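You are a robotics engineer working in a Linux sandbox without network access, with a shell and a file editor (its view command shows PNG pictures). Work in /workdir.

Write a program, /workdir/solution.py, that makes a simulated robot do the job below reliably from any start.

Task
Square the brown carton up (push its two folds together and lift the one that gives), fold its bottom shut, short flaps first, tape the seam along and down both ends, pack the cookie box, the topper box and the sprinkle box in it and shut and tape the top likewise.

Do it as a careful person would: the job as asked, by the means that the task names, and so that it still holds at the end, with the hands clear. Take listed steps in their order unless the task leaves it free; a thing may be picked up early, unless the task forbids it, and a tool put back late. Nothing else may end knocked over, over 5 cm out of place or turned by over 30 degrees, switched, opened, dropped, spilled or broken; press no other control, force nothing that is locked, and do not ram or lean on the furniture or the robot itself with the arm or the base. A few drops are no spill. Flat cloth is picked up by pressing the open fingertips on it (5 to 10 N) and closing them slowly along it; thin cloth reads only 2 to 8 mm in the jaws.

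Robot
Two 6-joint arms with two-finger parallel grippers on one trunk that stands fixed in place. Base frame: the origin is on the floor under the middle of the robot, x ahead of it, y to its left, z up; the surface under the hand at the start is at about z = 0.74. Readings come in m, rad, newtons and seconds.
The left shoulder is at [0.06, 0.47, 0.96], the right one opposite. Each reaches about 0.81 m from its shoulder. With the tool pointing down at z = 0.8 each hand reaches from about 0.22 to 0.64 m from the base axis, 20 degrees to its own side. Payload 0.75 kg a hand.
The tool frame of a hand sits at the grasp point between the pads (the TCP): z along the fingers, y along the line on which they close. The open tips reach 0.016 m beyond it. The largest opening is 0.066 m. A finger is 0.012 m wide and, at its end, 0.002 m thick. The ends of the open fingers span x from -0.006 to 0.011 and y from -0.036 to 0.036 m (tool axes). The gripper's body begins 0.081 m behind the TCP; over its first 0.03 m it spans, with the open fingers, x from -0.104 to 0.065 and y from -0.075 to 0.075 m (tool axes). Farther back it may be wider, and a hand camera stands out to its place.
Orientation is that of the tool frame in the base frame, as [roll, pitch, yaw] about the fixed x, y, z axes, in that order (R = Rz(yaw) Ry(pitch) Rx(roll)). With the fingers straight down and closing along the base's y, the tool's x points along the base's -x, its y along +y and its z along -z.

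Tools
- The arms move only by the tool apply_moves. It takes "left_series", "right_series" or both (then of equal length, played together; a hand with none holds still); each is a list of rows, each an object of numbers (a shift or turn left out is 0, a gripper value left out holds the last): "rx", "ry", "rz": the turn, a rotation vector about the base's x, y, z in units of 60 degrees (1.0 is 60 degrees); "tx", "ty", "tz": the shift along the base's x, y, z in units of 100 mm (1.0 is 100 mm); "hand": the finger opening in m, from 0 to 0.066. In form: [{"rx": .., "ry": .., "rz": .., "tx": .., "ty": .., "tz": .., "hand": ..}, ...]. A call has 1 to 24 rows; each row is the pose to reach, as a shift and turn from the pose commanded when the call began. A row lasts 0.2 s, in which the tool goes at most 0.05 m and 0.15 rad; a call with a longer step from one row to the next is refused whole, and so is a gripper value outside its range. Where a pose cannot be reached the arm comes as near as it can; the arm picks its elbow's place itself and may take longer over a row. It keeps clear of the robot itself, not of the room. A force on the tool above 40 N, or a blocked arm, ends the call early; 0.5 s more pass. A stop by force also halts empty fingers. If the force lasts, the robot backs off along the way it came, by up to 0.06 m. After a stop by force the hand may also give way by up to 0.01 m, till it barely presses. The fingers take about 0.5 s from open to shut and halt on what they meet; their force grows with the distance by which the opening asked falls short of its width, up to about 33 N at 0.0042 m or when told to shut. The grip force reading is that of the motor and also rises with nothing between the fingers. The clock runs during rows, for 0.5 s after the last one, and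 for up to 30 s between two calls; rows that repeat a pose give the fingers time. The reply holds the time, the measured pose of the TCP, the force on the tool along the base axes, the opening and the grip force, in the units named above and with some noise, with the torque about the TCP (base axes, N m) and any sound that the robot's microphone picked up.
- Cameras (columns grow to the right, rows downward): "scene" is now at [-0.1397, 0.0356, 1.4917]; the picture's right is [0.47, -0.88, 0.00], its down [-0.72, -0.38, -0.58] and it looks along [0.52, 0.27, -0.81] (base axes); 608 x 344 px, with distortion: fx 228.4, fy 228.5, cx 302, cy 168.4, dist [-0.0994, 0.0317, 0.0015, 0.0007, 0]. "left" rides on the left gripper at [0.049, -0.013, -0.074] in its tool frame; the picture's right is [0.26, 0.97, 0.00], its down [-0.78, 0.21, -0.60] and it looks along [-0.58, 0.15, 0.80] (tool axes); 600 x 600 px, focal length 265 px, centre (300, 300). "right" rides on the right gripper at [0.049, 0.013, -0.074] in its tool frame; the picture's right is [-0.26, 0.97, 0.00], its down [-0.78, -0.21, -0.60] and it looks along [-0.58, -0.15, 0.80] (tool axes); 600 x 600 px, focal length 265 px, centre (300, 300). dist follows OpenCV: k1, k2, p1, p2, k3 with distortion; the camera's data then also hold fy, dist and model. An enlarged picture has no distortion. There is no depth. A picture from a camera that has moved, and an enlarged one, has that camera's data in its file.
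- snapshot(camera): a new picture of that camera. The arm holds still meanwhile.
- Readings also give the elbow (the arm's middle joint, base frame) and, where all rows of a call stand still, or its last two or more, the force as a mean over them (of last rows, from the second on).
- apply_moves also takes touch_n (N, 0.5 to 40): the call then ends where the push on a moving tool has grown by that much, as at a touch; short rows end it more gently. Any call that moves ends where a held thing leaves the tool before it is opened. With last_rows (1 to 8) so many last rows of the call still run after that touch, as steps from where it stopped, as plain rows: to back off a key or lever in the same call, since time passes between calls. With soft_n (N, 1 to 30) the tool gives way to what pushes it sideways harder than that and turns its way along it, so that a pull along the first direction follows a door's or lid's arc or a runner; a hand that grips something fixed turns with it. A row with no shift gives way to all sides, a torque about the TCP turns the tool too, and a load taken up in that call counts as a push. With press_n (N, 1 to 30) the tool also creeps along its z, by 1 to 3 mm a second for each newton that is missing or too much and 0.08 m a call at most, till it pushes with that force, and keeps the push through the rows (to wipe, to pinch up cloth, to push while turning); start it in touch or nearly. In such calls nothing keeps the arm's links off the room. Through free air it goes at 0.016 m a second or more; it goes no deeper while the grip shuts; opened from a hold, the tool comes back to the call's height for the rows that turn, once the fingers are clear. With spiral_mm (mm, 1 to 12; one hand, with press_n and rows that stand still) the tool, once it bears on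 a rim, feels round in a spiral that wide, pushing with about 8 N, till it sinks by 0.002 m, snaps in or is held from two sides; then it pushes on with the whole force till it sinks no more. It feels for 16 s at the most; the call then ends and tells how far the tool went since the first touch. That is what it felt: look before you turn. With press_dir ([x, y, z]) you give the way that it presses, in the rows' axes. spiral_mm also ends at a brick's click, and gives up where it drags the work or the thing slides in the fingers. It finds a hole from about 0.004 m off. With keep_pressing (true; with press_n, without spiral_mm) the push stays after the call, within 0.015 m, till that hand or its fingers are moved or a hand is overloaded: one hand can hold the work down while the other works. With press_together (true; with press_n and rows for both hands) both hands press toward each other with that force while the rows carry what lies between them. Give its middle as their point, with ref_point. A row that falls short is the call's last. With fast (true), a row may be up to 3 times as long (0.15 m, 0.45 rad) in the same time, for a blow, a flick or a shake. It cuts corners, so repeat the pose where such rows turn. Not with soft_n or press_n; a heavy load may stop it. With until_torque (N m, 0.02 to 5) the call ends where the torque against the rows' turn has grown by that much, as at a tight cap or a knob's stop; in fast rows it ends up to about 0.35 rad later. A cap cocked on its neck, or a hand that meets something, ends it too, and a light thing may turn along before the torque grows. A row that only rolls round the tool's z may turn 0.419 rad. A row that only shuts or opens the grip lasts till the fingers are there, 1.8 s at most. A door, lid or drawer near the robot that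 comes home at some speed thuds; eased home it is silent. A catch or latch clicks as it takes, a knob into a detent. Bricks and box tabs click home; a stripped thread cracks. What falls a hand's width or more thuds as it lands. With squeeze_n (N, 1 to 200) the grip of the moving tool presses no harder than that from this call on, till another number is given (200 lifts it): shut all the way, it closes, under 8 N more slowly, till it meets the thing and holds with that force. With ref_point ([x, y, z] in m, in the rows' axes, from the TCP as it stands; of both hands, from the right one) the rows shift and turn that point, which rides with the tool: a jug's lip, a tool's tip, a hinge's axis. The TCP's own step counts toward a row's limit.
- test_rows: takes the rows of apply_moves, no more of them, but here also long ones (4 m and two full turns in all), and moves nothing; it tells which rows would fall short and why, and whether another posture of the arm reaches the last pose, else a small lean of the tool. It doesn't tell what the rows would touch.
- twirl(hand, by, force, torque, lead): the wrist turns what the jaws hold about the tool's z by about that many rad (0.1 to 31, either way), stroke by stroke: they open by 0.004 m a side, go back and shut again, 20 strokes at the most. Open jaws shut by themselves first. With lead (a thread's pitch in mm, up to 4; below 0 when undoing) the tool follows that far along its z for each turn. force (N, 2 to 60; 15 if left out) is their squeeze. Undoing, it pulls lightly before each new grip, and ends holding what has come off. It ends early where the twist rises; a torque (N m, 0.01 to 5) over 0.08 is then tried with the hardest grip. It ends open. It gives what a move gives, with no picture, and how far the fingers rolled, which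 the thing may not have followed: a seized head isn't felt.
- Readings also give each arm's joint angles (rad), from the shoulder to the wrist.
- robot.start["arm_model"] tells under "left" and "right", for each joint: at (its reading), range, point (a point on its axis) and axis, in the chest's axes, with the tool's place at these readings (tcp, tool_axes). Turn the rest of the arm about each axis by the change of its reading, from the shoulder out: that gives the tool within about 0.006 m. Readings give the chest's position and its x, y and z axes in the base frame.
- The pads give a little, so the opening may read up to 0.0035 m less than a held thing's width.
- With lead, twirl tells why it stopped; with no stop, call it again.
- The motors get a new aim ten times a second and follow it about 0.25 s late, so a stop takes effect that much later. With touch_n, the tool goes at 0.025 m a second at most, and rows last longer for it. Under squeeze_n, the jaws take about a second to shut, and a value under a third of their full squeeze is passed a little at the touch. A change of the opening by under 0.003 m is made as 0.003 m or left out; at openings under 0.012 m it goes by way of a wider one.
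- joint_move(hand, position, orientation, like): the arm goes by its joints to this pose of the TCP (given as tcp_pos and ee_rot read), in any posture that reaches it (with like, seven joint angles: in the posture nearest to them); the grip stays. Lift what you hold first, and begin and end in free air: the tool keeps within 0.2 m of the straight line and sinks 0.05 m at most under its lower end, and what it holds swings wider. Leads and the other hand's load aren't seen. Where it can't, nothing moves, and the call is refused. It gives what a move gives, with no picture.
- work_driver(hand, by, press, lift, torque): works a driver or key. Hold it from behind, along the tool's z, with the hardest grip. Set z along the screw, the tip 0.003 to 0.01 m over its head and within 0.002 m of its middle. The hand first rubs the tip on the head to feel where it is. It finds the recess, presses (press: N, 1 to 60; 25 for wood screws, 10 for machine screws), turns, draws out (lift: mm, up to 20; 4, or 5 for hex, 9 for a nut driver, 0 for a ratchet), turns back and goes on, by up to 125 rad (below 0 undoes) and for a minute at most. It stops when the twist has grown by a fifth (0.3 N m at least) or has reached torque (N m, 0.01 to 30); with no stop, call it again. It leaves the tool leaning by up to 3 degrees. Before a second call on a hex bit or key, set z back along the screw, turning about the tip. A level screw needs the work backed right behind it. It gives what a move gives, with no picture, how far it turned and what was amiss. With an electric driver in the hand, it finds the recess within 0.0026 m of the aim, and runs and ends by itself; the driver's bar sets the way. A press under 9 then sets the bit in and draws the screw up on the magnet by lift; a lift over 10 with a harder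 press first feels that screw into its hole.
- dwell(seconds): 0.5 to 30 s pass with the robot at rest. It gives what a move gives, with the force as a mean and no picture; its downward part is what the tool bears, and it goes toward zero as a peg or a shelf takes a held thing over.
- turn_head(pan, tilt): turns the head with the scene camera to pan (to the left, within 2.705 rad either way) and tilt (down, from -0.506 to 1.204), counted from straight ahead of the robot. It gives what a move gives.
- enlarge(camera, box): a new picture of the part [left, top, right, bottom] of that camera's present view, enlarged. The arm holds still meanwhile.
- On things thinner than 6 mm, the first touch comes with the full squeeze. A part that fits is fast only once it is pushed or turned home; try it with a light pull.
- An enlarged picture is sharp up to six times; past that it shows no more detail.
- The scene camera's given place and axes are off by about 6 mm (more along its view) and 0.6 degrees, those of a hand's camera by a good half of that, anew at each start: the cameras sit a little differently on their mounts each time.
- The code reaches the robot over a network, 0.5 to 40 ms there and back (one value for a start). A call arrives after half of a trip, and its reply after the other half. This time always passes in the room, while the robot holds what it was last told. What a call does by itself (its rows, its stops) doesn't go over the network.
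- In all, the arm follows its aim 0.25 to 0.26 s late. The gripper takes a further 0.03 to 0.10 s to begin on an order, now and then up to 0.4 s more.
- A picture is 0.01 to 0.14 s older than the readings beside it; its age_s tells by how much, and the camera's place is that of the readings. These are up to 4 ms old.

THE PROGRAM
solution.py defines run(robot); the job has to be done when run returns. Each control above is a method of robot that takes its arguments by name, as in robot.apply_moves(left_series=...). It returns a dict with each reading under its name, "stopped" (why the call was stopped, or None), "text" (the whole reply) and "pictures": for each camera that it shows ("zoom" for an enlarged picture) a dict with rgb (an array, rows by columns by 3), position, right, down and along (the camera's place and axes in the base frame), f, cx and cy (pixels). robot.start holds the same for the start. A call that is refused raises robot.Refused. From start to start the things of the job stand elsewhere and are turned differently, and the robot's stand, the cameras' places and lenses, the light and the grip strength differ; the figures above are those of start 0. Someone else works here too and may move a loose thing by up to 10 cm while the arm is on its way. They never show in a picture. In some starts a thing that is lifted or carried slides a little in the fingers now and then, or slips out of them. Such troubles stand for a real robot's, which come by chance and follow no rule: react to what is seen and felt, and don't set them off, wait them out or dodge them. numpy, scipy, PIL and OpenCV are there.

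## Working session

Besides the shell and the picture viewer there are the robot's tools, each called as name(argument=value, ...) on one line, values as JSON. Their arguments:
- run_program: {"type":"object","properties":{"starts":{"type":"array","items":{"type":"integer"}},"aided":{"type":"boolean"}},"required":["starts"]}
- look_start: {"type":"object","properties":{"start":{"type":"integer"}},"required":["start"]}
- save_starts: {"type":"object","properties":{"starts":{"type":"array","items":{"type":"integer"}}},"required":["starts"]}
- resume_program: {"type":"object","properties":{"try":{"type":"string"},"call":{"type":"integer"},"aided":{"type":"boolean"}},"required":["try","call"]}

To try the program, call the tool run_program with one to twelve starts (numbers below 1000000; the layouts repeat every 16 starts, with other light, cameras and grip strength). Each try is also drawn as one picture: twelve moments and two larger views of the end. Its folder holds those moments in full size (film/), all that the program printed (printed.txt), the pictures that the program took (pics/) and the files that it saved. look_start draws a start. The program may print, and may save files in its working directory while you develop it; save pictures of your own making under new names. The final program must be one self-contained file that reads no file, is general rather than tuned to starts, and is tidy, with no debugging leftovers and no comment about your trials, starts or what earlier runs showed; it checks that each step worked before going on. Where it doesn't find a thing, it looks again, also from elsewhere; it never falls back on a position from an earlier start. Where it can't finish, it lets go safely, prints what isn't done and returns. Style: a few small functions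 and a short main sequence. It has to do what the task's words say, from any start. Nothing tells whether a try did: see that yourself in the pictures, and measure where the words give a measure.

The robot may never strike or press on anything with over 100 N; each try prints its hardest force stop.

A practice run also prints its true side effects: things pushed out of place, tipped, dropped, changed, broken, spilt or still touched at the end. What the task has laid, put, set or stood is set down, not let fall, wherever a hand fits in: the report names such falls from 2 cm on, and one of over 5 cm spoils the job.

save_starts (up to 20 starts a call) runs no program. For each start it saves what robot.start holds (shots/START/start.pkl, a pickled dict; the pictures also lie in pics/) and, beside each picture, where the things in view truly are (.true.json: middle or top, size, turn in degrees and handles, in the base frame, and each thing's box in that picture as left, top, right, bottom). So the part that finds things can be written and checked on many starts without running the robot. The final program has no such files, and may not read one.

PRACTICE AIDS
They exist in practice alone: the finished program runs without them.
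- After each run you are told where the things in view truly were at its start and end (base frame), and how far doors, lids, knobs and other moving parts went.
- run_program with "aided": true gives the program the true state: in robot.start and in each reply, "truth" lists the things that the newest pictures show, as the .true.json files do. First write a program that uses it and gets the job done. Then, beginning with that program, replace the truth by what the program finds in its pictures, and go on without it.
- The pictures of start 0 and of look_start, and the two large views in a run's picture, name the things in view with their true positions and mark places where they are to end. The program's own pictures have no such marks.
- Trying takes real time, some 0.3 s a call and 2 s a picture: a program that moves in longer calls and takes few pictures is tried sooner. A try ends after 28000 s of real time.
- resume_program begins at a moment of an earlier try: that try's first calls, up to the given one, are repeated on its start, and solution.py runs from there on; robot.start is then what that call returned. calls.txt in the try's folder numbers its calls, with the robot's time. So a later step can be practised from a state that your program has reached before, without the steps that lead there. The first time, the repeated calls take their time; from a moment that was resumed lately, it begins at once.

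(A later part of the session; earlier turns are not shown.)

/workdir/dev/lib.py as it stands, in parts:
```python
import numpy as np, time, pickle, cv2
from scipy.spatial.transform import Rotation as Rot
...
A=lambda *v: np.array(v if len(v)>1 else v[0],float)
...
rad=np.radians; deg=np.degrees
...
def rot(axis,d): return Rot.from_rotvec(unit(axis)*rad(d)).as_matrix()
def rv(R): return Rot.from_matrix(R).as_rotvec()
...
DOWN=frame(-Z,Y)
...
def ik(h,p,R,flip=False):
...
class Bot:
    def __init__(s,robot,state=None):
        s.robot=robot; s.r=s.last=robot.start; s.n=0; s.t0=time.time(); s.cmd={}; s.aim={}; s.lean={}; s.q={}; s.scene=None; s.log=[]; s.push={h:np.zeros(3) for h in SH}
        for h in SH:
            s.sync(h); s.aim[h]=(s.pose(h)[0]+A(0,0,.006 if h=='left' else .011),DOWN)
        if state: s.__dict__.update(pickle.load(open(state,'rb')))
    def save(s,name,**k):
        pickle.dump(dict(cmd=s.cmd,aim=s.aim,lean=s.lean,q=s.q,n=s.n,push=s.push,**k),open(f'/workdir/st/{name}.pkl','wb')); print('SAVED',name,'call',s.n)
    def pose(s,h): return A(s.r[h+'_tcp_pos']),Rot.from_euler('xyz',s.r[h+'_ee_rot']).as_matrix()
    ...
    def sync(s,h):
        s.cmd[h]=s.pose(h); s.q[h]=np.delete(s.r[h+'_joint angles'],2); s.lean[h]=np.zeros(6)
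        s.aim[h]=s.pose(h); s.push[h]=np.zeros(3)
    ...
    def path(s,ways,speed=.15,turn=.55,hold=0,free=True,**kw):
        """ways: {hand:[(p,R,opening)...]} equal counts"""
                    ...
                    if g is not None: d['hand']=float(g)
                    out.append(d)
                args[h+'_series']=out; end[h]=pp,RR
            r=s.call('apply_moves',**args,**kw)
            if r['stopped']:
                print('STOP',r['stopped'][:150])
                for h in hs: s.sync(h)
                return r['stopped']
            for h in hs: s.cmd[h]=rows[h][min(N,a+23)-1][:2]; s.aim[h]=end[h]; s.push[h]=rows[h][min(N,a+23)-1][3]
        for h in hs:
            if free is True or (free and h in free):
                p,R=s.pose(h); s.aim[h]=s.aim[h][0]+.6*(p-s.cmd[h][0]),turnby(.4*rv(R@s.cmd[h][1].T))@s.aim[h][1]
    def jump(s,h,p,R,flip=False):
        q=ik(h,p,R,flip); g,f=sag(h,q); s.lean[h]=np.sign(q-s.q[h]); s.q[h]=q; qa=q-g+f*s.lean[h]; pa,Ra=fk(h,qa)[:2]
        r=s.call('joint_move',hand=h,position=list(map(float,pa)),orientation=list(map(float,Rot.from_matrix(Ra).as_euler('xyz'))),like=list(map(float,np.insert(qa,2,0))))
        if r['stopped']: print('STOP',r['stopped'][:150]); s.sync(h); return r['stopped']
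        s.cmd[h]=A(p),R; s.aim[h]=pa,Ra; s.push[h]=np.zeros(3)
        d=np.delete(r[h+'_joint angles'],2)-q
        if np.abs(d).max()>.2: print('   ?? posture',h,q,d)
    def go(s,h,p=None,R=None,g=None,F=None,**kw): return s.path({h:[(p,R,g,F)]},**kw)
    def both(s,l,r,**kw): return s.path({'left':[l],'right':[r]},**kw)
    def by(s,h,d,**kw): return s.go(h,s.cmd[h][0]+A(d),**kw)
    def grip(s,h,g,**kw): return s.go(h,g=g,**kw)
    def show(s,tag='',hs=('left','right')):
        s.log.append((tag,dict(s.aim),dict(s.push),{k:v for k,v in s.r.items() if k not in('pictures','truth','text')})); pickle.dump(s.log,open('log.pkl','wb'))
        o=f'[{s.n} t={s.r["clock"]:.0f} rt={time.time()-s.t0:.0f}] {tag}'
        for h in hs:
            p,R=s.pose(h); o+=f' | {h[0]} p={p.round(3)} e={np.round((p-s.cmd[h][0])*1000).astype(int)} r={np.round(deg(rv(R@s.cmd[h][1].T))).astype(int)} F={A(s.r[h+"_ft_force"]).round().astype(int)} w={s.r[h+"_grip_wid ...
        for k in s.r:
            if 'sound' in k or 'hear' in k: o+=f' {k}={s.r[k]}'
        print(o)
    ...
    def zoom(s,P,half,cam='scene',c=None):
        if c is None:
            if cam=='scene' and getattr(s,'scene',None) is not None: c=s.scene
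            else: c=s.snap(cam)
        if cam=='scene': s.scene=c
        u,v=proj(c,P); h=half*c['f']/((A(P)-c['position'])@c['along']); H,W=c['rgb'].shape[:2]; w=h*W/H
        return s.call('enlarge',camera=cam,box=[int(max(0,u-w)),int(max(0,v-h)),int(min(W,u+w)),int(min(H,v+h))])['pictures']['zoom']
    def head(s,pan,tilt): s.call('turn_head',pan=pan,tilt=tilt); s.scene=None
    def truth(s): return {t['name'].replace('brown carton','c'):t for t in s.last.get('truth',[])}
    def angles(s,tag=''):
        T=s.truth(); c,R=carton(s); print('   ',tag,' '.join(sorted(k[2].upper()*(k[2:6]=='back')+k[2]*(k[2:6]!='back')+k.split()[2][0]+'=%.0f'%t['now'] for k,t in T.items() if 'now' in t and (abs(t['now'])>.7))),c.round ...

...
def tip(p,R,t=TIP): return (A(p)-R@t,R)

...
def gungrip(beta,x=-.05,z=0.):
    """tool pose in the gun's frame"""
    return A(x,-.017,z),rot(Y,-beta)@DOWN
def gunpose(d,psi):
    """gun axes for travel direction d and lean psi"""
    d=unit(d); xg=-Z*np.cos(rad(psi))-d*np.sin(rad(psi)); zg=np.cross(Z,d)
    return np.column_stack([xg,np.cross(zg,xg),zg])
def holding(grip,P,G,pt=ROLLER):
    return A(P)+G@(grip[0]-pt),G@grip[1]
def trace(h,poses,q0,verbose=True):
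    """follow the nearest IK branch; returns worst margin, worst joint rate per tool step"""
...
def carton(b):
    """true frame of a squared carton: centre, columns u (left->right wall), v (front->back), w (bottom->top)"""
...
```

View /workdir/v/a.png

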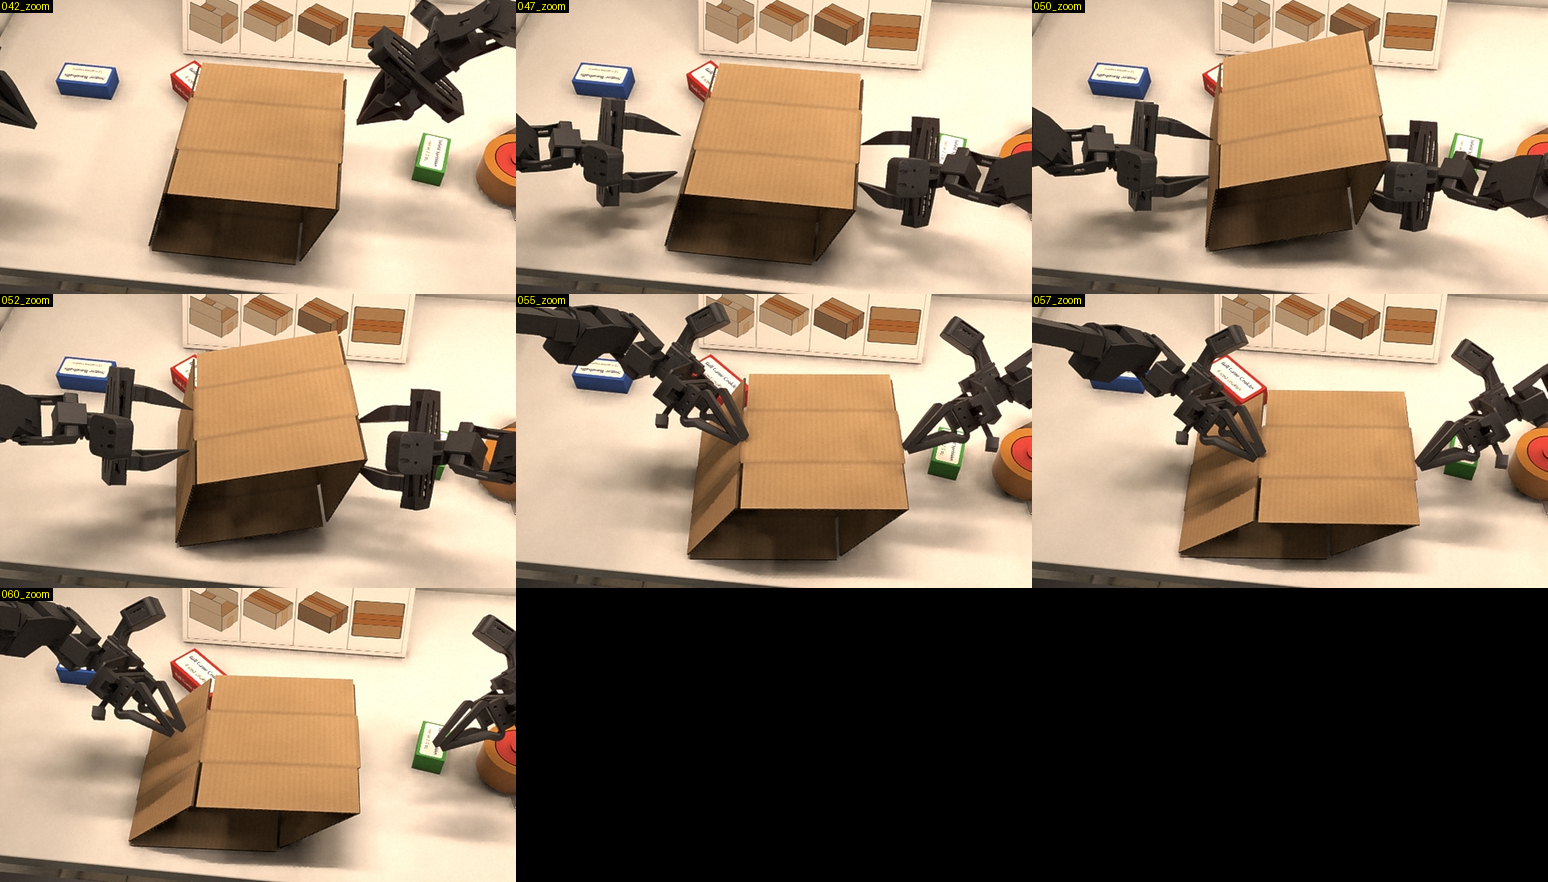

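```bash
cd /workdir
cat > solution.py <<'E'
import sys; sys.path.insert(0,'/workdir/dev')
from lib import *
def run(robot):
    b=Bot(robot); h='left'; b.head(0.1,.95); b.by('right',(0,-.2,0))
    def look(tag): b.show(tag,[h]); t=b.truth()['c inside']; print('    ',t['top'],t['yaw'])
    for R,g,tag in((DOWN,0,'closed down'),(DOWN,.06,'open down'),(rot(X,-35)@rot(Z,90)@DOWN,.06,'open tilted'),(rot(X,-35)@rot(Z,-90)@DOWN,.06,'open tilted2')):
        t=b.truth()['c inside']['top']; P=A(t[0]+.042,t[1]-.03,.751)
        b.go(h,*tip(P+.03*Z,R),g,speed=.25,turn=.7); b.go(h,*tip(P,R),F=(0,0,-8),speed=.05,free=False); look(tag)
        b.go(h,*tip(P-.04*X,R),speed=.05,free=False); look('drag')
        b.go(h,*tip(P,R),speed=.05,free=False); look('back')
        b.go(h,*tip(P+.03*Z,R),F=(0,0,0))
E
```

```text
(no output)
```

run_program(starts=[8], aided=true)

```text
start 8: the program ran to its end; ended at 35 s after 23 calls; force stops 0; side effects: none; picture: runs/019_start8/film.png
truly, at the start (base frame, m): brown carton middle [0.423, 0.14, 0.742], turned -90.0 degrees; cookie box middle [0.437, 0.342, 0.759], turned 0.0 degrees; brown carton inside top [0.381, 0.14, 0.818], turned -90.0 degrees; topper box middle [0.613, 0.227, 0.757], turned -118.0 degrees; sprinkle box middle [0.621, -0.114, 0.758], turned -77.0 degrees; brown carton back bottom flap middle [0.337, -0.01, 0.751], turned to 0.0 degrees (shut 90.0, open 0.0); brown carton back wall middle [0.423, -0.01, 0.751], turned to 178.0 degrees (shut 90.0, open 0.0); brown carton front bottom flap middle [0.337, 0.14, 0.742], turned to 0.0 degrees (shut 90.0, open 0.0); brown carton back top flap middle [0.509, -0.01, 0.751], turned to 0.0 degrees (shut 90.0, open 0.0); brown carton left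 bottom flap middle [0.34, 0.175, 0.748], turned to 0.0 degrees (shut 90.0, open 0.0); brown carton left wall middle [0.423, 0.175, 0.748], turned to 2.0 degrees (shut 90.0, open 0.0); brown carton left top flap middle [0.505, 0.175, 0.748], turned to 0.0 degrees (shut 90.0, open 0.0); brown carton front top flap middle [0.509, 0.14, 0.742], turned to 0.0 degrees (shut 90.0, open 0.0); red tape gun middle [0.452, -0.321, 0.769], turned 10.0 degrees
truly, at the end (base frame, m): brown carton middle [0.404, 0.114, 0.742], turned -82.0 degrees; cookie box middle [0.437, 0.342, 0.759], turned 0.0 degrees; brown carton inside top [0.363, 0.108, 0.818], turned -82.0 degrees; topper box middle [0.613, 0.227, 0.757], turned -118.0 degrees; sprinkle box middle [0.621, -0.114, 0.758], turned -77.0 degrees; brown carton left wall middle [0.399, 0.148, 0.748], turned to 2.0 degrees (shut 90.0, open 0.0); brown carton front top flap middle [0.49, 0.126, 0.742], turned to 0.1 degrees (shut 90.0, open 0.0); brown carton left top flap middle [0.481, 0.16, 0.748], turned to 0.0 degrees (shut 90.0, open 0.0); brown carton front bottom flap middle [0.319, 0.101, 0.742], turned to 0.0 degrees (shut 90.0, open 0.0); brown carton left bottom flap middle [0.318, 0.137, 0.748], turned to 0.0 degrees (shut 90.0, open 0.0); brown carton back wall middle [0.426, -0.035, 0.751], turned to 178.0 degrees (shut 90.0, open 0.0); brown carton back top flap middle [0.511, -0.023, 0.751], turned to 0.0 degrees (shut 90.0, open 0.0); brown carton back bottom flap middle [0.34, -0.047, 0.751], turned to 0.0 degrees (shut 90.0, open 0.0); brown carton right bottom flap middle [0.349, -0.081, 0.744], turned to -0.0 degrees (shut 90.0, open 0.0); red tape gun middle [0.452, -0.321, 0.769], turned 10.0 degrees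; small dropper bottle middle [0.358, -0.529, 0.773], turned -115.0 degrees
truly, parts that move: brown carton back bottom flap turns from 90 (shut) to 0 (open) degrees: 0 at the start, 0 to 0 on the way, 0 at the end; brown carton back wall turns from 90 (shut) to 0 (open) degrees: 178 at the start, 178 to 178 on the way, 178 at the end; brown carton front bottom flap turns from 90 (shut) to 0 (open) degrees: 0 at the start, 0 to 0 on the way, 0 at the end; brown carton back top flap turns from 90 (shut) to 0 (open) degrees: 0 at the start, 0 to 0 on the way, 0 at the end; brown carton left bottom flap turns from 90 (shut) to 0 (open) degrees: 0 at the start, 0 to 0 on the way, 0 at the end; brown carton left wall turns from 90 (shut) to 0 (open) degrees: 2 at the start, 2 to 2 on the way, 2 at the end; brown carton left top flap turns from 90 (shut) to 0 (open) degrees: 0 at the start, 0 to 0 on the way, 0 at the end; brown carton front top flap turns from 90 (shut) to 0 (open) degrees: 0 at the start, 0 to 0.1 on the way, 0.1 at the end
[4 t=7 rt=10] closed down | l p=[0.419 0.112 0.767] e=[-4  2  0] r=[0 1 0] F=[-2  1 17] w=0.0
     [0.381, 0.14, 0.818] -90.0
[5 t=8 rt=12] drag | l p=[0.387 0.114 0.767] e=[4 3 0] r=[0 0 0] F=[ 6 -5  2] w=0.0
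     [0.35, 0.139, 0.818] -86.0
[6 t=9 rt=15] back | l p=[0.416 0.106 0.767] e=[-7 -4  0] r=[ 0  1 -1] F=[-8  4 11] w=0.0
     [0.379, 0.132, 0.818] -87.0
[9 t=12 rt=20] open down | l p=[0.418 0.103 0.767] e=[-3  1  0] r=[0 0 0] F=[-2  4 13] w=59.2
     [0.379, 0.132, 0.818] -87.0
[10 t=13 rt=22] drag | l p=[0.386 0.105 0.767] e=[5 3 0] r=[0 0 1] F=[ 6 -5  2] w=60.0
     [0.347, 0.13, 0.818] -83.0
[11 t=15 rt=25] back | l p=[0.414 0.096 0.767] e=[-7 -6  0] r=[ 0  1 -1] F=[-8  4 11] w=59.6
     [0.374, 0.122, 0.818] -85.0
[14 t=20 rt=33] open tilted | l p=[0.416 0.104 0.763] e=[-1  0 -1] r=[ 0  0 -1] F=[-6  4 10] w=59.2
     [0.378, 0.122, 0.818] -86.0
[15 t=21 rt=36] drag | l p=[0.382 0.108 0.763] e=[ 5  4 -1] r=[ 0 -1  0] F=[ 6 -2  2] w=60.0
     [0.343, 0.12, 0.818] -81.0
[16 t=23 rt=39] back | l p=[0.412 0.099 0.763] e=[-5 -4 -1] r=[ 0  0 -1] F=[-7  3  8] w=59.2
     [0.372, 0.113, 0.818] -83.0
[20 t=31 rt=53] open tilted2 | l p=[0.416 0.092 0.767] e=[ 2 -1  2] r=[ 0 -1 -1] F=[-2  4 11] w=59.6
     [0.373, 0.113, 0.818] -83.0
[21 t=32 rt=56] drag | l p=[0.38  0.098 0.767] e=[6 5 3] r=[ 0 -1  0] F=[ 6 -2  4] w=60.0
     [0.337, 0.115, 0.818] -81.0
[22 t=34 rt=59] back | l p=[0.406 0.086 0.767] e=[-8 -7  2] r=[ 0  0 -1] F=[-7  3 13] w=59.2
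     [0.362, 0.105, 0.818] -82.0
```

```bash
cd /workdir
python - <<'E'
s=open('/workdir/dev/lib.py').read()
s=s.replace("""        if state: s.__dict__.update(pickle.load(open(state,'rb')))""","""        if state: s.__dict__.update(pickle.load(open(state,'rb')))
        os.makedirs('st',exist_ok=True)
    def auto(s): pickle.dump({k:v for k,v in s.__dict__.items() if k not in('robot','r','last','t0','scene','log')},open(f'st/{s.n}.pkl','wb'))""")
s=s.replace("""    def show(s,tag='',hs=('left','right')):
""","""    def show(s,tag='',hs=('left','right')):
        s.auto()
""")
s=s.replace("import numpy as np,","import os,re,numpy as np,")
s+='''
def pinch(C,Q,s,gam=30,at=(-.105,0,.01)):
    return C+Q@(A(at)+s*.1115*Y),Q@rot(Y,gam-90)@DOWN
'''
open('/workdir/dev/lib.py','w').write(s)
E
cat > dev/t2.py <<'E'
from lib import *
for gam in (30,):
 for h,s in (('left',1),('right',-1)):
  for fl in (False,True):
    print(gam,h,fl)
    ps=[pinch(A(c),rot(Y,a),s,gam) for c,a in(((.36,.1,.85),0),((.425,.1,.82),0),((.42,.08,.88),10),((.4,.03,.9),45),((.37,.01,.9),80),((.37,.01,.864),90))]
    trace(h,ps,ik(h,*ps[0],fl))
E
cd dev; python t2.py
```

```text
30 left False
   [0.255 0.212 0.86 ] [ 1.49  0.27  2.45 -1.41  1.06  2.66] wrist [0.08 0.21 0.96] 0.40 0.00
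   [0.32  0.212 0.83 ] [ 1.25  0.4   2.4  -1.68  0.97  2.75] wrist [0.15 0.21 0.93] 0.31 0.04
   [0.318 0.192 0.908] [ 1.21  0.1   2.27 -1.23  0.86  2.12] wrist [0.17 0.19 1.04] 0.31 0.08
   [0.333 0.142 0.981] [ 0.98  0.15  1.66 -0.23  1.19  1.05] wrist [0.28 0.14 1.17] 0.31 0.08
   [0.362 0.121 1.005] [0.76 0.55 0.99 0.25 1.85 0.79] wrist [0.43 0.12 1.19] 0.31 0.08
   [0.38  0.122 0.969] [0.69 0.73 0.84 0.35 1.96 0.76] wrist [0.48 0.12 1.14] 0.23 0.08
30 left True
   [0.255 0.212 0.86 ] [ 1.49  0.27  2.45  1.73 -1.06 -0.49] wrist [0.08 0.21 0.96] 0.65 0.00
   [0.32  0.212 0.83 ] [ 1.25  0.4   2.4   1.46 -0.97 -0.39] wrist [0.15 0.21 0.93] 0.65 0.04
   [0.318 0.192 0.908] [ 1.21  0.1   2.27  1.91 -0.86 -1.03] wrist [0.17 0.19 1.04] 0.65 0.08
   [0.333 0.142 0.981] [ 0.98  0.15  1.66  2.91 -1.19 -2.09] wrist [0.28 0.14 1.17] 0.15 0.08
   [0.362 0.121 1.005] [ 0.76  0.55  0.99  3.39 -1.85 -2.35] wrist [0.43 0.12 1.19] -0.33 0.08
   [0.38  0.122 0.969] [ 0.69  0.73  0.84  3.49 -1.96 -2.38] wrist [0.48 0.12 1.14] -0.44 0.08
30 right False
   [ 0.255 -0.011  0.86 ] [ 1.52  0.67  1.62 -1.19  1.2   2.21] wrist [ 0.08 -0.01  0.96] 0.55 0.00
   [ 0.32  -0.011  0.83 ] [ 1.38  0.76  1.58 -1.28  1.09  2.21] wrist [ 0.15 -0.01  0.93] 0.46 0.02
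   [ 0.318 -0.032  0.908] [ 1.34  0.5   1.63 -1.03  1.06  1.89] wrist [ 0.17 -0.03  1.04] 0.46 0.04
   [ 0.333 -0.082  0.981] [ 1.05  0.32  1.42 -0.24  1.27  1.11] wrist [ 0.28 -0.08  1.17] 0.46 0.04
   [ 0.362 -0.102  1.005] [0.78 0.62 0.87 0.26 1.89 0.84] wrist [ 0.43 -0.1   1.19] 0.31 0.04
   [ 0.38  -0.102  0.969] [0.72 0.81 0.69 0.37 2.02 0.82] wrist [ 0.48 -0.1   1.14] 0.18 0.05
30 right True
   [ 0.255 -0.011  0.86 ] [ 1.52  0.67  1.62  1.95 -1.2  -0.94] wrist [ 0.08 -0.01  0.96] 0.55 0.00
   [ 0.32  -0.011  0.83 ] [ 1.38  0.76  1.58  1.86 -1.09 -0.93] wrist [ 0.15 -0.01  0.93] 0.46 0.02
   [ 0.318 -0.032  0.908] [ 1.34  0.5   1.63  2.12 -1.06 -1.25] wrist [ 0.17 -0.03  1.04] 0.46 0.04
   [ 0.333 -0.082  0.981] [ 1.05  0.32  1.42  2.9  -1.27 -2.03] wrist [ 0.28 -0.08  1.17] 0.15 0.04
   [ 0.362 -0.102  1.005] [ 0.78  0.62  0.87  3.4  -1.89 -2.31] wrist [ 0.43 -0.1   1.19] -0.34 0.04
   [ 0.38  -0.102  0.969] [ 0.72  0.81  0.69  3.52 -2.02 -2.32] wrist [ 0.48 -0.1   1.14] -0.46 0.05
```

```bash
cd /workdir; cat > solution.py <<'E'
import sys; sys.path.insert(0,'/workdir/dev')
from lib import *
HS=(('left',1),('right',-1))
def run(robot):
    b=Bot(robot,'/workdir/st/open95.pkl'); zl,zr=b.zl,b.zr
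    C=A(.40,.06,.87); x=.423; yr=-.12
    def look(tag): b.show(tag); b.zoom(C,.2); b.angles()
    def two(W,**k): return b.path({'left':[w[0] for w in W],'right':[w[1] for w in W]},**k)
    RR=rot(X,40)@DOWN
    def at(a,F): t=rad(a); return tip((x,yr+.002+.15*(1-np.cos(t)),zr-.005+.15*np.sin(t)),RR)+(None,(0,0,-F))
    b.path({'right':[at(95,10)]},speed=.06,free=False)
    b.by('left',(0,.05,.03),free=False); b.by('left',(-.05,.08,.15))
    b.path({'right':[at(105,8),at(115,6),at(125,6),at(133,5),at(138,5),at(138,5)]+[at(k,0) for k in range(125,79,-10)]},speed=.08,free=False); b.by('right',(0,-.06,.03)); b.show(); b.angles()
    c,_=carton(b); I=np.eye(3)
    hold=lambda c,a=0,g=None:[pinch(c,rot(Y,a),s)+(g,) for h,s in HS]
    b.both(*[(p+A(0,-.05*(s<0),0),rot(Y,25)@R,.066) for (p,R,g),(h,s) in zip(hold(c+A(-.08,0,.12)),HS)])
    two([hold(c+A(-.07,0,.05)),hold(c+A(-.05,0,.015))]); two([hold(c)],speed=.08); look('at')
    two([hold(c,g=0)],hold=2,free=False); look('held')
    two([hold(c+A(-.01,-.02,.06),8)],free=False); look('lifted')
    e=A(.37,.01,.864)
    two([hold(A(.4,.03,.915),45),hold(e+A(0,0,.035),80),hold(e+A(0,0,.015),90)],free=False); look('turned')
    two([hold(e,90)],free=False,speed=.05); look('down')
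    two([hold(e,90,.04)],free=False,hold=1); look('open')
    two([hold(e+A(0,0,.04),90)],free=False); look('free')
E
```

```text
(no output)
```

resume_program(try="runs/012_start11", call=27, aided=true)

```text
start 11: the program ran to its end; ended at 43 s after 22 calls; force stops 0; side effects: none; picture: runs/020_start11/film.png
truly, at the start (base frame, m): cookie box middle [0.619, 0.215, 0.759], turned -132.0 degrees; brown carton inside top [0.381, 0.14, 0.818], turned -90.0 degrees; topper box middle [0.625, 0.426, 0.757], turned 88.0 degrees; sprinkle box middle [0.505, -0.179, 0.758], turned 169.0 degrees; brown carton back bottom flap middle [0.337, -0.01, 0.751], turned to 0.0 degrees (shut 90.0, open 0.0); brown carton back wall middle [0.423, -0.01, 0.751], turned to 178.0 degrees (shut 90.0, open 0.0); brown carton front bottom flap middle [0.337, 0.14, 0.742], turned to 0.0 degrees (shut 90.0, open 0.0); brown carton left bottom flap middle [0.341, 0.175, 0.748], turned to 0.0 degrees (shut 90.0, open 0.0); brown carton back top flap middle [0.509, -0.01, 0.751], turned to 0.0 degrees (shut 90.0, open 0.0); brown carton left wall middle [0.423, 0.175, 0.748], turned to 2.0 degrees (shut 90.0, open 0.0); brown carton front top flap middle [0.509, 0.14, 0.742], turned to 0.0 degrees (shut 90.0, open 0.0); brown carton left top flap middle [0.505, 0.175, 0.748], turned to 0.0 degrees (shut 90.0, open 0.0); red tape gun middle [0.452, -0.321, 0.769], turned 10.0 degrees
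truly, at the end (base frame, m): brown carton middle [0.444, 0.133, 0.742], turned -82.0 degrees; topper box middle [0.625, 0.426, 0.757], turned 88.0 degrees; sprinkle box middle [0.505, -0.179, 0.758], turned 169.0 degrees; brown carton back bottom flap middle [0.363, 0.085, 0.891], turned to 0.0 degrees (shut 90.0, open 0.0); brown carton back wall middle [0.449, 0.097, 0.891], turned to 104.1 degrees (shut 90.0, open 0.0); brown carton right bottom flap middle [0.38, -0.007, 0.816], turned to -0.5 degrees (shut 90.0, open 0.0); brown carton left bottom flap middle [0.349, 0.215, 0.817], turned to 0.0 degrees (shut 90.0, open 0.0); brown carton right wall middle [0.461, 0.004, 0.816], turned to 75.9 degrees (shut 90.0, open 0.0); brown carton back top flap middle [0.534, 0.109, 0.891], turned to 0.0 degrees (shut 90.0, open 0.0); brown carton left wall middle [0.431, 0.226, 0.817], turned to 75.9 degrees (shut 90.0, open 0.0); brown carton front bottom flap middle [0.358, 0.121, 0.743], turned to 1.2 degrees (shut 90.0, open 0.0); brown carton right top flap middle [0.543, 0.016, 0.816], turned to 0.0 degrees (shut 90.0, open 0.0); brown carton left top flap middle [0.512, 0.237, 0.817], turned to 0.0 degrees (shut 90.0, open 0.0); red tape gun middle [0.452, -0.321, 0.769], turned 10.0 degrees; brown carton front top flap middle [0.529, 0.145, 0.742], turned to 0.6 degrees (shut 90.0, open 0.0)
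truly, parts that move: brown carton back bottom flap turns from 90 (shut) to 0 (open) degrees: 0 at the start, 0 to 0 on the way, 0 at the end; brown carton back wall turns from 90 (shut) to 0 (open) degrees: 178 at the start, 85.2 to 178 on the way, 104.1 at the end; brown carton front bottom flap turns from 90 (shut) to 0 (open) degrees: 0 at the start, 0 to 1.2 on the way, 1.2 at the end; brown carton left bottom flap turns from 90 (shut) to 0 (open) degrees: 0 at the start, 0 to 0 on the way, 0 at the end; brown carton back top flap turns from 90 (shut) to 0 (open) degrees: 0 at the start, 0 to 0 on the way, 0 at the end; brown carton left wall turns from 90 (shut) to 0 (open) degrees: 2 at the start, 2 to 94.8 on the way, 75.9 at the end; brown carton front top flap turns from 90 (shut) to 0 (open) degrees: 0 at the start, 0 to 0.6 on the way, 0.6 at the end; brown carton left top flap turns from 90 (shut) to 0 (open) degrees: 0 at the start, 0 to 0 on the way, 0 at the end
 reach, approached as far as the arm can': "row 6 (row 6: the arm would meet the robot's body; short by 0.011 m and 0.0 rad)", 'right hand out of reach, approached as far as the arm can': "row 6 (row 6: the arm would meet the robot's body; short by 0.006 m and 0.0 rad)"}
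   !! 35 {'left hand out of reach, approached as far as the arm can': "row 1 (row 1: the arm would meet the robot's body; short by 0.018 m and 0.0 rad)", 'right hand out of reach, approached as far as the arm can': "row 1 (row 1: the arm would meet the robot's body; short by 0.014 m and 0.017 rad)"}
[35 t=34 rt=33] at | l p=[0.266 0.227 0.849] e=[-56   2  23] r=[0 0 0] F=[-1  2  1] w=66.0 | r p=[0.269 0.002 0.843] e=[-53   1  17] r=[0 0 0] F=[ 0 -5  2] w=66.0
     Bw=104 lw=76 rw=76 [0.427 0.111 0.816] yaw 89 w [ 1.   -0.01 -0.  ]
   !! 38 {'left hand out of reach, approached as far as the arm can': "row 1 (row 1: the arm would meet the robot's body; short by 0.037 m and 0.0 rad)"}
[38 t=35 rt=37] held | l p=[0.267 0.225 0.849] e=[-55   0  22] r=[0 0 0] F=[0 1 2] w=0.0 | r p=[0.303 0.002 0.833] e=[-19   0   7] r=[1 0 0] F=[-1 -3  2] w=0.0
     Bw=104 fb=1 lw=76 rw=76 [0.446 0.114 0.816] yaw 98 w [0.99 0.14 0.  ]
[40 t=36 rt=40] lifted | l p=[0.257 0.205 0.925] e=[-57   0  24] r=[ 0  0 -1] F=[-1  0 -3] w=0.0 | r p=[ 0.293 -0.02   0.908] e=[-21  -1   7] r=[0 0 0] F=[ 0  6 -2] w=0.0
     Bw=104 fb=1 lw=76 rw=76 [0.446 0.114 0.816] yaw 98 w [ 0.99  0.14 -0.  ]
[42 t=40 rt=46] turned | l p=[0.321 0.13  1.004] e=[-59   8  20] r=[ 1  0 -1] F=[-4  4 -2] w=0.0 | r p=[ 0.36  -0.106  0.989] e=[-20  -4   5] r=[-1  0 -1] F=[-5 -6 -3] w=0.0
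     Bw=104 fb=1 lw=76 rw=76 [0.446 0.114 0.816] yaw 98 w [ 0.99  0.14 -0.  ]
[44 t=41 rt=49] down | l p=[0.321 0.129 0.994] e=[-59   7  25] r=[ 0  0 -1] F=[ 0 -1  2] w=0.0 | r p=[ 0.361 -0.104  0.979] e=[-19  -3  10] r=[0 0 0] F=[6 7 1] w=0.0
     Bw=104 fb=1 lw=76 rw=76 [0.446 0.114 0.816] yaw 98 w [ 0.99  0.14 -0.  ]
[46 t=42 rt=51] open | l p=[0.322 0.129 0.993] e=[-58   8  24] r=[ 0  0 -1] F=[-1  0  1] w=40.0 | r p=[ 0.361 -0.104  0.979] e=[-19  -3  10] r=[0 0 0] F=[5 6 1] w=40.0
     Bw=104 fb=1 lw=76 rw=76 [0.446 0.114 0.816] yaw 98 w [ 0.99  0.14 -0.  ]
   ?? limit right [0.7204 0.8705 0.4492 0.4165 2.1885 0.9008]
[48 t=43 rt=54] free | l p=[0.321 0.129 1.026] e=[-59   8  17] r=[1 0 0] F=[-5  3 -2] w=40.0 | r p=[ 0.361 -0.105  1.014] e=[-19  -3   5] r=[-1  0 -1] F=[-6 -6 -3] w=40.0
     Bw=104 fb=1 lw=76 rw=76 [0.446 0.114 0.816] yaw 98 w [ 0.99  0.14 -0.  ]
```

```bash
cd /workdir; N=7 dev/m 4 0.65
```

```text
(no output)
```

View /workdir/v/a.png

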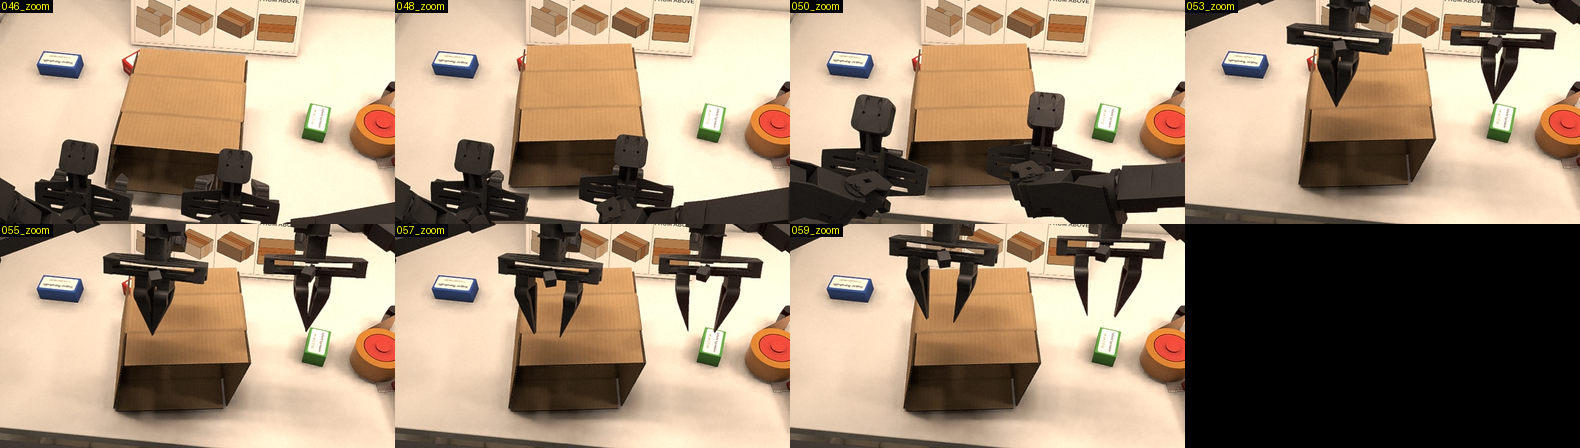

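```bash
cd /workdir; cat >> dev/lib.py <<'E'
def probe(b,h,poses):
    p0,R0=b.aim[h]
    rows=[dict(zip(['tx','ty','tz','rx','ry','rz'],map(float,[*(p-p0)*10,*rv(R@R0.T)/rad(60)]))) for p,R in poses]
    r=b.robot.test_rows(**{h+'_series':rows}); b.n+=1
    return r
E
cat > solution.py <<'E'
import sys; sys.path.insert(0,'/workdir/dev')
from lib import *
def run(robot):
    b=Bot(robot); h='right'; first=True
    for gam in (30,45,60):
        R=rot(Y,gam-90)@DOWN; o=[]
        for x in (.2,.23,.26,.28,.3,.32,.34):
            zs=np.linspace(1.0,.77,24); r=probe(b,h,[(A(x,-.08,z),R) for z in zs])
            if first: print(r['text'][:600]); first=False
            m=re.findall(r'row (\d+)',r['text']); o.append(round(zs[min(map(int,m))-1],2) if m else None)
        print(gam,*o)
    g=gungrip(0,-.04,-.009)
    for ang in (180,160,140):
      d=A(np.cos(rad(ang)),np.sin(rad(ang)),0)
      for psi in (50,65):
        o=[]
        for x in (.36,.39,.42,.45):
            zs=np.linspace(1.0,.77,24); r=probe(b,h,[holding(g,A(x,0,z)+d*.125,gunpose(d,psi)) for z in zs])
            m=re.findall(r'row (\d+)[^;]*body',r['text']); o.append(round(zs[min(map(int,m))-1],2) if m else r['text'][:60])
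        print(ang,psi,*o)
E
```

```text
(no output)
```

run_program(starts=[11], aided=true)

```text
start 11: the program ran to its end; ended at 1 s after 45 calls; force stops 0; side effects: none; picture: runs/021_start11/film.png
truly, at the start (base frame, m): cookie box middle [0.619, 0.215, 0.759], turned -132.0 degrees; brown carton inside top [0.381, 0.14, 0.818], turned -90.0 degrees; topper box middle [0.625, 0.426, 0.757], turned 88.0 degrees; sprinkle box middle [0.505, -0.179, 0.758], turned 169.0 degrees; brown carton back bottom flap middle [0.337, -0.01, 0.751], turned to 0.0 degrees (shut 90.0, open 0.0); brown carton back wall middle [0.423, -0.01, 0.751], turned to 178.0 degrees (shut 90.0, open 0.0); brown carton front bottom flap middle [0.337, 0.14, 0.742], turned to 0.0 degrees (shut 90.0, open 0.0); brown carton left bottom flap middle [0.341, 0.175, 0.748], turned to 0.0 degrees (shut 90.0, open 0.0); brown carton back top flap middle [0.509, -0.01, 0.751], turned to 0.0 degrees (shut 90.0, open 0.0); brown carton left wall middle [0.423, 0.175, 0.748], turned to 2.0 degrees (shut 90.0, open 0.0); brown carton front top flap middle [0.509, 0.14, 0.742], turned to 0.0 degrees (shut 90.0, open 0.0); brown carton left top flap middle [0.505, 0.175, 0.748], turned to 0.0 degrees (shut 90.0, open 0.0); red tape gun middle [0.452, -0.321, 0.769], turned 10.0 degrees
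truly, at the end (base frame, m): cookie box middle [0.619, 0.215, 0.759], turned -132.0 degrees; brown carton inside top [0.381, 0.14, 0.818], turned -90.0 degrees; topper box middle [0.625, 0.426, 0.757], turned 88.0 degrees; sprinkle box middle [0.505, -0.179, 0.758], turned 169.0 degrees; brown carton back bottom flap middle [0.337, -0.01, 0.751], turned to 0.0 degrees (shut 90.0, open 0.0); brown carton back wall middle [0.423, -0.01, 0.751], turned to 178.0 degrees (shut 90.0, open 0.0); brown carton front bottom flap middle [0.337, 0.14, 0.742], turned to 0.0 degrees (shut 90.0, open 0.0); brown carton left bottom flap middle [0.341, 0.175, 0.748], turned to 0.0 degrees (shut 90.0, open 0.0); brown carton back top flap middle [0.509, -0.01, 0.751], turned to 0.0 degrees (shut 90.0, open 0.0); brown carton left wall middle [0.423, 0.175, 0.748], turned to 2.0 degrees (shut 90.0, open 0.0); brown carton front top flap middle [0.509, 0.14, 0.742], turned to 0.0 degrees (shut 90.0, open 0.0); brown carton left top flap middle [0.505, 0.175, 0.748], turned to 0.0 degrees (shut 90.0, open 0.0); red tape gun middle [0.452, -0.321, 0.769], turned 10.0 degrees
truly, parts that move: brown carton back bottom flap turns from 90 (shut) to 0 (open) degrees: 0 at the start, 0 to 0 on the way, 0 at the end; brown carton back wall turns from 90 (shut) to 0 (open) degrees: 178 at the start, 178 to 178 on the way, 178 at the end; brown carton front bottom flap turns from 90 (shut) to 0 (open) degrees: 0 at the start, 0 to 0 on the way, 0 at the end; brown carton left bottom flap turns from 90 (shut) to 0 (open) degrees: 0 at the start, 0 to 0 on the way, 0 at the end; brown carton back top flap turns from 90 (shut) to 0 (open) degrees: 0 at the start, 0 to 0 on the way, 0 at the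 end; brown carton left wall turns from 90 (shut) to 0 (open) degrees: 2 at the start, 2 to 2 on the way, 2 at the end; brown carton front top flap turns from 90 (shut) to 0 (open) degrees: 0 at the start, 0 to 0 on the way, 0 at the end; brown carton left top flap turns from 90 (shut) to 0 (open) degrees: 0 at the start, 0 to 0 on the way, 0 at the end
right hand would fall short: row 17, 18, 19, 20, 21, 22, 23, 24 (row 17: the arm would meet the robot's body; short by 0.011 m and 0.0 rad; no clear posture reaches the last pose from here)
30 0.84 0.84 0.84 0.84 0.79 0.79 0.78
45 0.83 0.82 0.82 0.81 None None None
60 0.82 0.8 0.79 None None None None
180 50 every row is in reach every row is in reach every row is in reach every row is in reach
180 65 0.8 0.8 0.8 0.8
160 50 0.77 right hand would fall short: row 1, 2, 3, 4, 5, 6, 7, 8, 9,  right hand would fall short: row 1, 2, 3, 4, 5, 6, 7, 8, 9,  right hand would fall short: row 1, 2, 3, 4, 5, 6, 7, 8, 9, 
160 65 right hand would fall short: row 1, 2, 3, 4, 5, 6, 7, 8, 9,  right hand would fall short: row 1, 2, 3, 4, 5, 6, 7, 8, 9,  right hand would fall short: row 1, 2, 3, 4, 5, 6, 7, 8, 9,  right hand would fall short: row 1, 2, 3, 4, 5, 6, 7, 8, 9, 
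140 50 right hand would fall short: row 1, 2, 3, 4, 5, 6, 7, 8, 9,  right hand would fall short: row 1, 2, 3, 4, 5, 6, 7, 8, 9,  right hand would fall short: row 1, 2, 3, 4, 5, 6, 7, 8, 9,  right hand would fall short: row 1, 2, 3, 4, 5, 6, 7, 8, 9, 
140 65 right hand would fall short: row 1, 2, 3, 4, 5, 6, 7, 8, 9,  right hand would fall short: row 1, 2, 3, 4, 5, 6, 7, 8, 9,  right hand would fall short: row 1, 2, 3, 4, 5, 6, 7, 8, 9,  right hand would fall short: row 1, 2, 3, 4, 5, 6, 7, 8, 9,
```

```bash
cd /workdir
python - <<'E'
s=open('/workdir/dev/lib.py').read()
s=s.replace("""            for h in hs: s.cmd[h]=rows[h][min(N,a+23)-1][:2]""","""            short=[h for h in hs if any(k.startswith(h+' hand out of reach') for k in r)]
            if short:
                for h in hs: s.sync(h)
                return 'short'
            for h in hs: s.cmd[h]=rows[h][min(N,a+23)-1][:2]""")
s=s.replace("gam=30,at=(-.105,0,.01)","gam=33,at=(-.105,0,.022)")
open('/workdir/dev/lib.py','w').write(s)
s=open('/workdir/solution.py').read()
E
cat > solution.py <<'E'
import sys; sys.path.insert(0,'/workdir/dev')
from lib import *
HS=(('left',1),('right',-1))
def run(robot):
    b=Bot(robot,'/workdir/runs/020_start11/st/32.pkl')
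    C=A(.40,.06,.87)
    def look(tag): b.show(tag); b.zoom(C,.2); b.angles()
    def two(W,**k): return b.path({'left':[w[0] for w in W],'right':[w[1] for w in W]},**k)
    c,_=carton(b); I=np.eye(3)
    hold=lambda c,a=0,g=None:[pinch(c,rot(Y,a),s)+(g,) for h,s in HS]
    b.both(*[(p+A(0,-.05*(s<0),0),rot(Y,25)@R,.066) for (p,R,g),(h,s) in zip(hold(c+A(-.08,0,.12)),HS)])
    two([hold(c+A(-.06,0,.05)),hold(c+A(-.045,0,.02))]); two([hold(c)],speed=.08); look('at')
    two([hold(c,g=0)],hold=2,free=False); look('held')
    two([hold(c+A(-.01,-.02,.06),8)],free=False); look('lifted')
    e=A(.35,.01,.864)
    two([hold(A(.38,.03,.915),45),hold(e+A(0,0,.03),80),hold(e+A(0,0,.012),90)],free=False); look('turned')
    two([hold(e,90)],free=False,speed=.05); look('down')
    two([hold(e,90,.04)],free=False,hold=1); look('open')
    two([[(p+A(-.01,0,.045),rot(Y,-20)@R) for p,R,g in hold(e,90)]],free=False); look('free')
E
ls runs/020_start11/st
```

```text
32.pkl
35.pkl
38.pkl
40.pkl
42.pkl
44.pkl
46.pkl
48.pkl
```

resume_program(try="runs/020_start11", call=32, aided=true)

```text
start 11: the program ran to its end; ended at 44 s after 17 calls; force stops 0; side effects: none; picture: runs/022_start11/film.png
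truly, at the start (base frame, m): cookie box middle [0.619, 0.215, 0.759], turned -132.0 degrees; brown carton inside top [0.381, 0.14, 0.818], turned -90.0 degrees; topper box middle [0.625, 0.426, 0.757], turned 88.0 degrees; sprinkle box middle [0.505, -0.179, 0.758], turned 169.0 degrees; brown carton back bottom flap middle [0.337, -0.01, 0.751], turned to 0.0 degrees (shut 90.0, open 0.0); brown carton back wall middle [0.423, -0.01, 0.751], turned to 178.0 degrees (shut 90.0, open 0.0); brown carton front bottom flap middle [0.337, 0.14, 0.742], turned to 0.0 degrees (shut 90.0, open 0.0); brown carton left bottom flap middle [0.341, 0.175, 0.748], turned to 0.0 degrees (shut 90.0, open 0.0); brown carton back top flap middle [0.509, -0.01, 0.751], turned to 0.0 degrees (shut 90.0, open 0.0); brown carton left wall middle [0.423, 0.175, 0.748], turned to 2.0 degrees (shut 90.0, open 0.0); brown carton front top flap middle [0.509, 0.14, 0.742], turned to 0.0 degrees (shut 90.0, open 0.0); brown carton left top flap middle [0.505, 0.175, 0.748], turned to 0.0 degrees (shut 90.0, open 0.0); red tape gun middle [0.452, -0.321, 0.769], turned 10.0 degrees
truly, at the end (base frame, m): brown carton middle [0.271, -0.001, 0.864], turned -86.0 degrees; cookie box middle [0.619, 0.215, 0.759], turned -132.0 degrees; brown carton inside top [0.348, 0.004, 0.906], turned -86.0 degrees; topper box middle [0.625, 0.426, 0.757], turned 88.0 degrees; sprinkle box middle [0.505, -0.179, 0.758], turned 169.0 degrees; brown carton right bottom flap middle [0.355, -0.115, 0.946], turned to -1.2 degrees (shut 90.0, open 0.0); brown carton left bottom flap middle [0.341, 0.11, 0.946], turned to -0.2 degrees (shut 90.0, open 0.0); brown carton back bottom flap middle [0.425, -0.004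, 0.95], turned to -0.1 degrees (shut 90.0, open 0.0); brown carton left wall middle [0.341, 0.109, 0.864], turned to 84.9 degrees (shut 90.0, open 0.0); brown carton right wall middle [0.355, -0.114, 0.864], turned to 84.9 degrees (shut 90.0, open 0.0); brown carton front bottom flap middle [0.272, -0.001, 0.95], turned to 1.1 degrees (shut 90.0, open 0.0); brown carton back wall middle [0.425, -0.004, 0.864], turned to 95.1 degrees (shut 90.0, open 0.0); brown carton left top flap middle [0.341, 0.109, 0.782], turned to 0.0 degrees (shut 90.0, open 0.0); brown carton right top flap middle [0.355, -0.114, 0.782], turned to 0.0 degrees (shut 90.0, open 0.0); brown carton back top flap middle [0.425, -0.004, 0.778], turned to 0.2 degrees (shut 90.0, open 0.0); brown carton front top flap middle [0.271, -0.001, 0.778], turned to 0.5 degrees (shut 90.0, open 0.0)
truly, parts that move: brown carton back bottom flap turns from 90 (shut) to 0 (open) degrees: 0 at the start, -0.1 to 0 on the way, -0.1 at the end; brown carton back wall turns from 90 (shut) to 0 (open) degrees: 178 at the start, 85.2 to 178 on the way, 95.1 at the end; brown carton front bottom flap turns from 90 (shut) to 0 (open) degrees: 0 at the start, 0 to 1.1 on the way, 1.1 at the end; brown carton left bottom flap turns from 90 (shut) to 0 (open) degrees: 0 at the start, -1.7 to 0.4 on the way, -0.2 at the end; brown carton back top flap turns from 90 (shut) to 0 (open) degrees: 0 at the start, 0 to 0.2 on the way, 0.2 at the end; brown carton left wall turns from 90 (shut) to 0 (open) degrees: 2 at the start, 2 to 94.8 on the way, 84.9 at the end; brown carton front top flap turns from 90 (shut) to 0 (open) degrees: 0 at the start, 0 to 0.5 on the way, 0.5 at the end; brown carton left top flap turns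 from 90 (shut) to 0 (open) degrees: 0 at the start, 0 to 0 on the way, 0 at the end
[35 t=35 rt=10] at | l p=[0.323 0.22  0.84 ] e=[ 1 -2  1] r=[0 0 0] F=[-2  2  2] w=66.0 | r p=[0.321 0.    0.839] e=[-1  0  1] r=[0 0 0] F=[-1 -6  2] w=66.0
     Bw=104 lw=76 rw=76 [0.429 0.11  0.816] yaw 90 w [ 1. -0. -0.]
[38 t=36 rt=15] held | l p=[0.324 0.222 0.841] e=[ 3 -1  2] r=[-1  0  1] F=[-2  3  4] w=2.3 | r p=[0.322 0.003 0.838] e=[0 3 0] r=[0 0 1] F=[-1 -1  1] w=2.8
     Bw=93 fb=1 lw=87 rw=87 [0.427 0.105 0.82 ] yaw 89 w [ 1.   -0.02  0.02]
[40 t=37 rt=20] lifted | l p=[0.317 0.2   0.914] e=[ 1 -3  1] r=[0 0 0] F=[ 0 -1 -4] w=2.3 | r p=[ 0.315 -0.019  0.912] e=[-1  1 -1] r=[0 0 0] F=[ 1  5 -2] w=2.5
     Bw=92 fb=1 lb=-2 lw=88 rw=88 [0.415 0.083 0.879] yaw 88 w [ 0.99 -0.03 -0.12]
[42 t=40 rt=32] turned | l p=[0.368 0.12  0.979] e=[-4 -2 -2] r=[0 0 0] F=[-6  2 -2] w=2.5 | r p=[ 0.369 -0.1    0.977] e=[-3  2 -4] r=[0 0 0] F=[-8 -4 -3] w=2.5
     Bw=94 fb=1 lw=86 rb=-3 rw=86 [0.347 0.002 0.88 ] yaw 91 w [-0.   -0.07 -1.  ]
[44 t=41 rt=37] down | l p=[0.369 0.119 0.97 ] e=[-3 -2  1] r=[-1  0 -1] F=[ 4 -6 10] w=2.5 | r p=[ 0.372 -0.101  0.969] e=[0 1 0] r=[0 0 0] F=[ 8 10  1] w=2.5
     Bw=94 fb=1 lw=86 rb=-3 rw=86 [0.349 0.001 0.871] yaw 91 w [-0.   -0.07 -1.  ]
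[46 t=42 rt=40] open | l p=[0.372 0.124 0.967] e=[ 0  2 -2] r=[0 0 0] F=[ 0 -1  2] w=39.6 | r p=[ 0.372 -0.104  0.969] e=[ 0 -2  0] r=[0 0 0] F=[-2 -1 -1] w=39.6
     Bw=95 fb=1 lw=85 rb=-1 rw=85 [ 0.348 -0.003  0.864] yaw 92 w [ 0.  0. -1.]
[48 t=44 rt=43] free | l p=[0.361 0.122 1.014] e=[-1  1  0] r=[0 0 0] F=[ 5 -5  2] w=39.6 | r p=[ 0.363 -0.103  1.014] e=[ 1 -2  0] r=[0 0 0] F=[7 6 2] w=39.6
     Bw=95 fb=1 lw=85 rb=-1 rw=85 [ 0.348 -0.003  0.864] yaw 92 w [ 0.  0. -1.]
```

```bash
cd /workdir; N=7 dev/m 4 0.65
```

```text
(no output)
```

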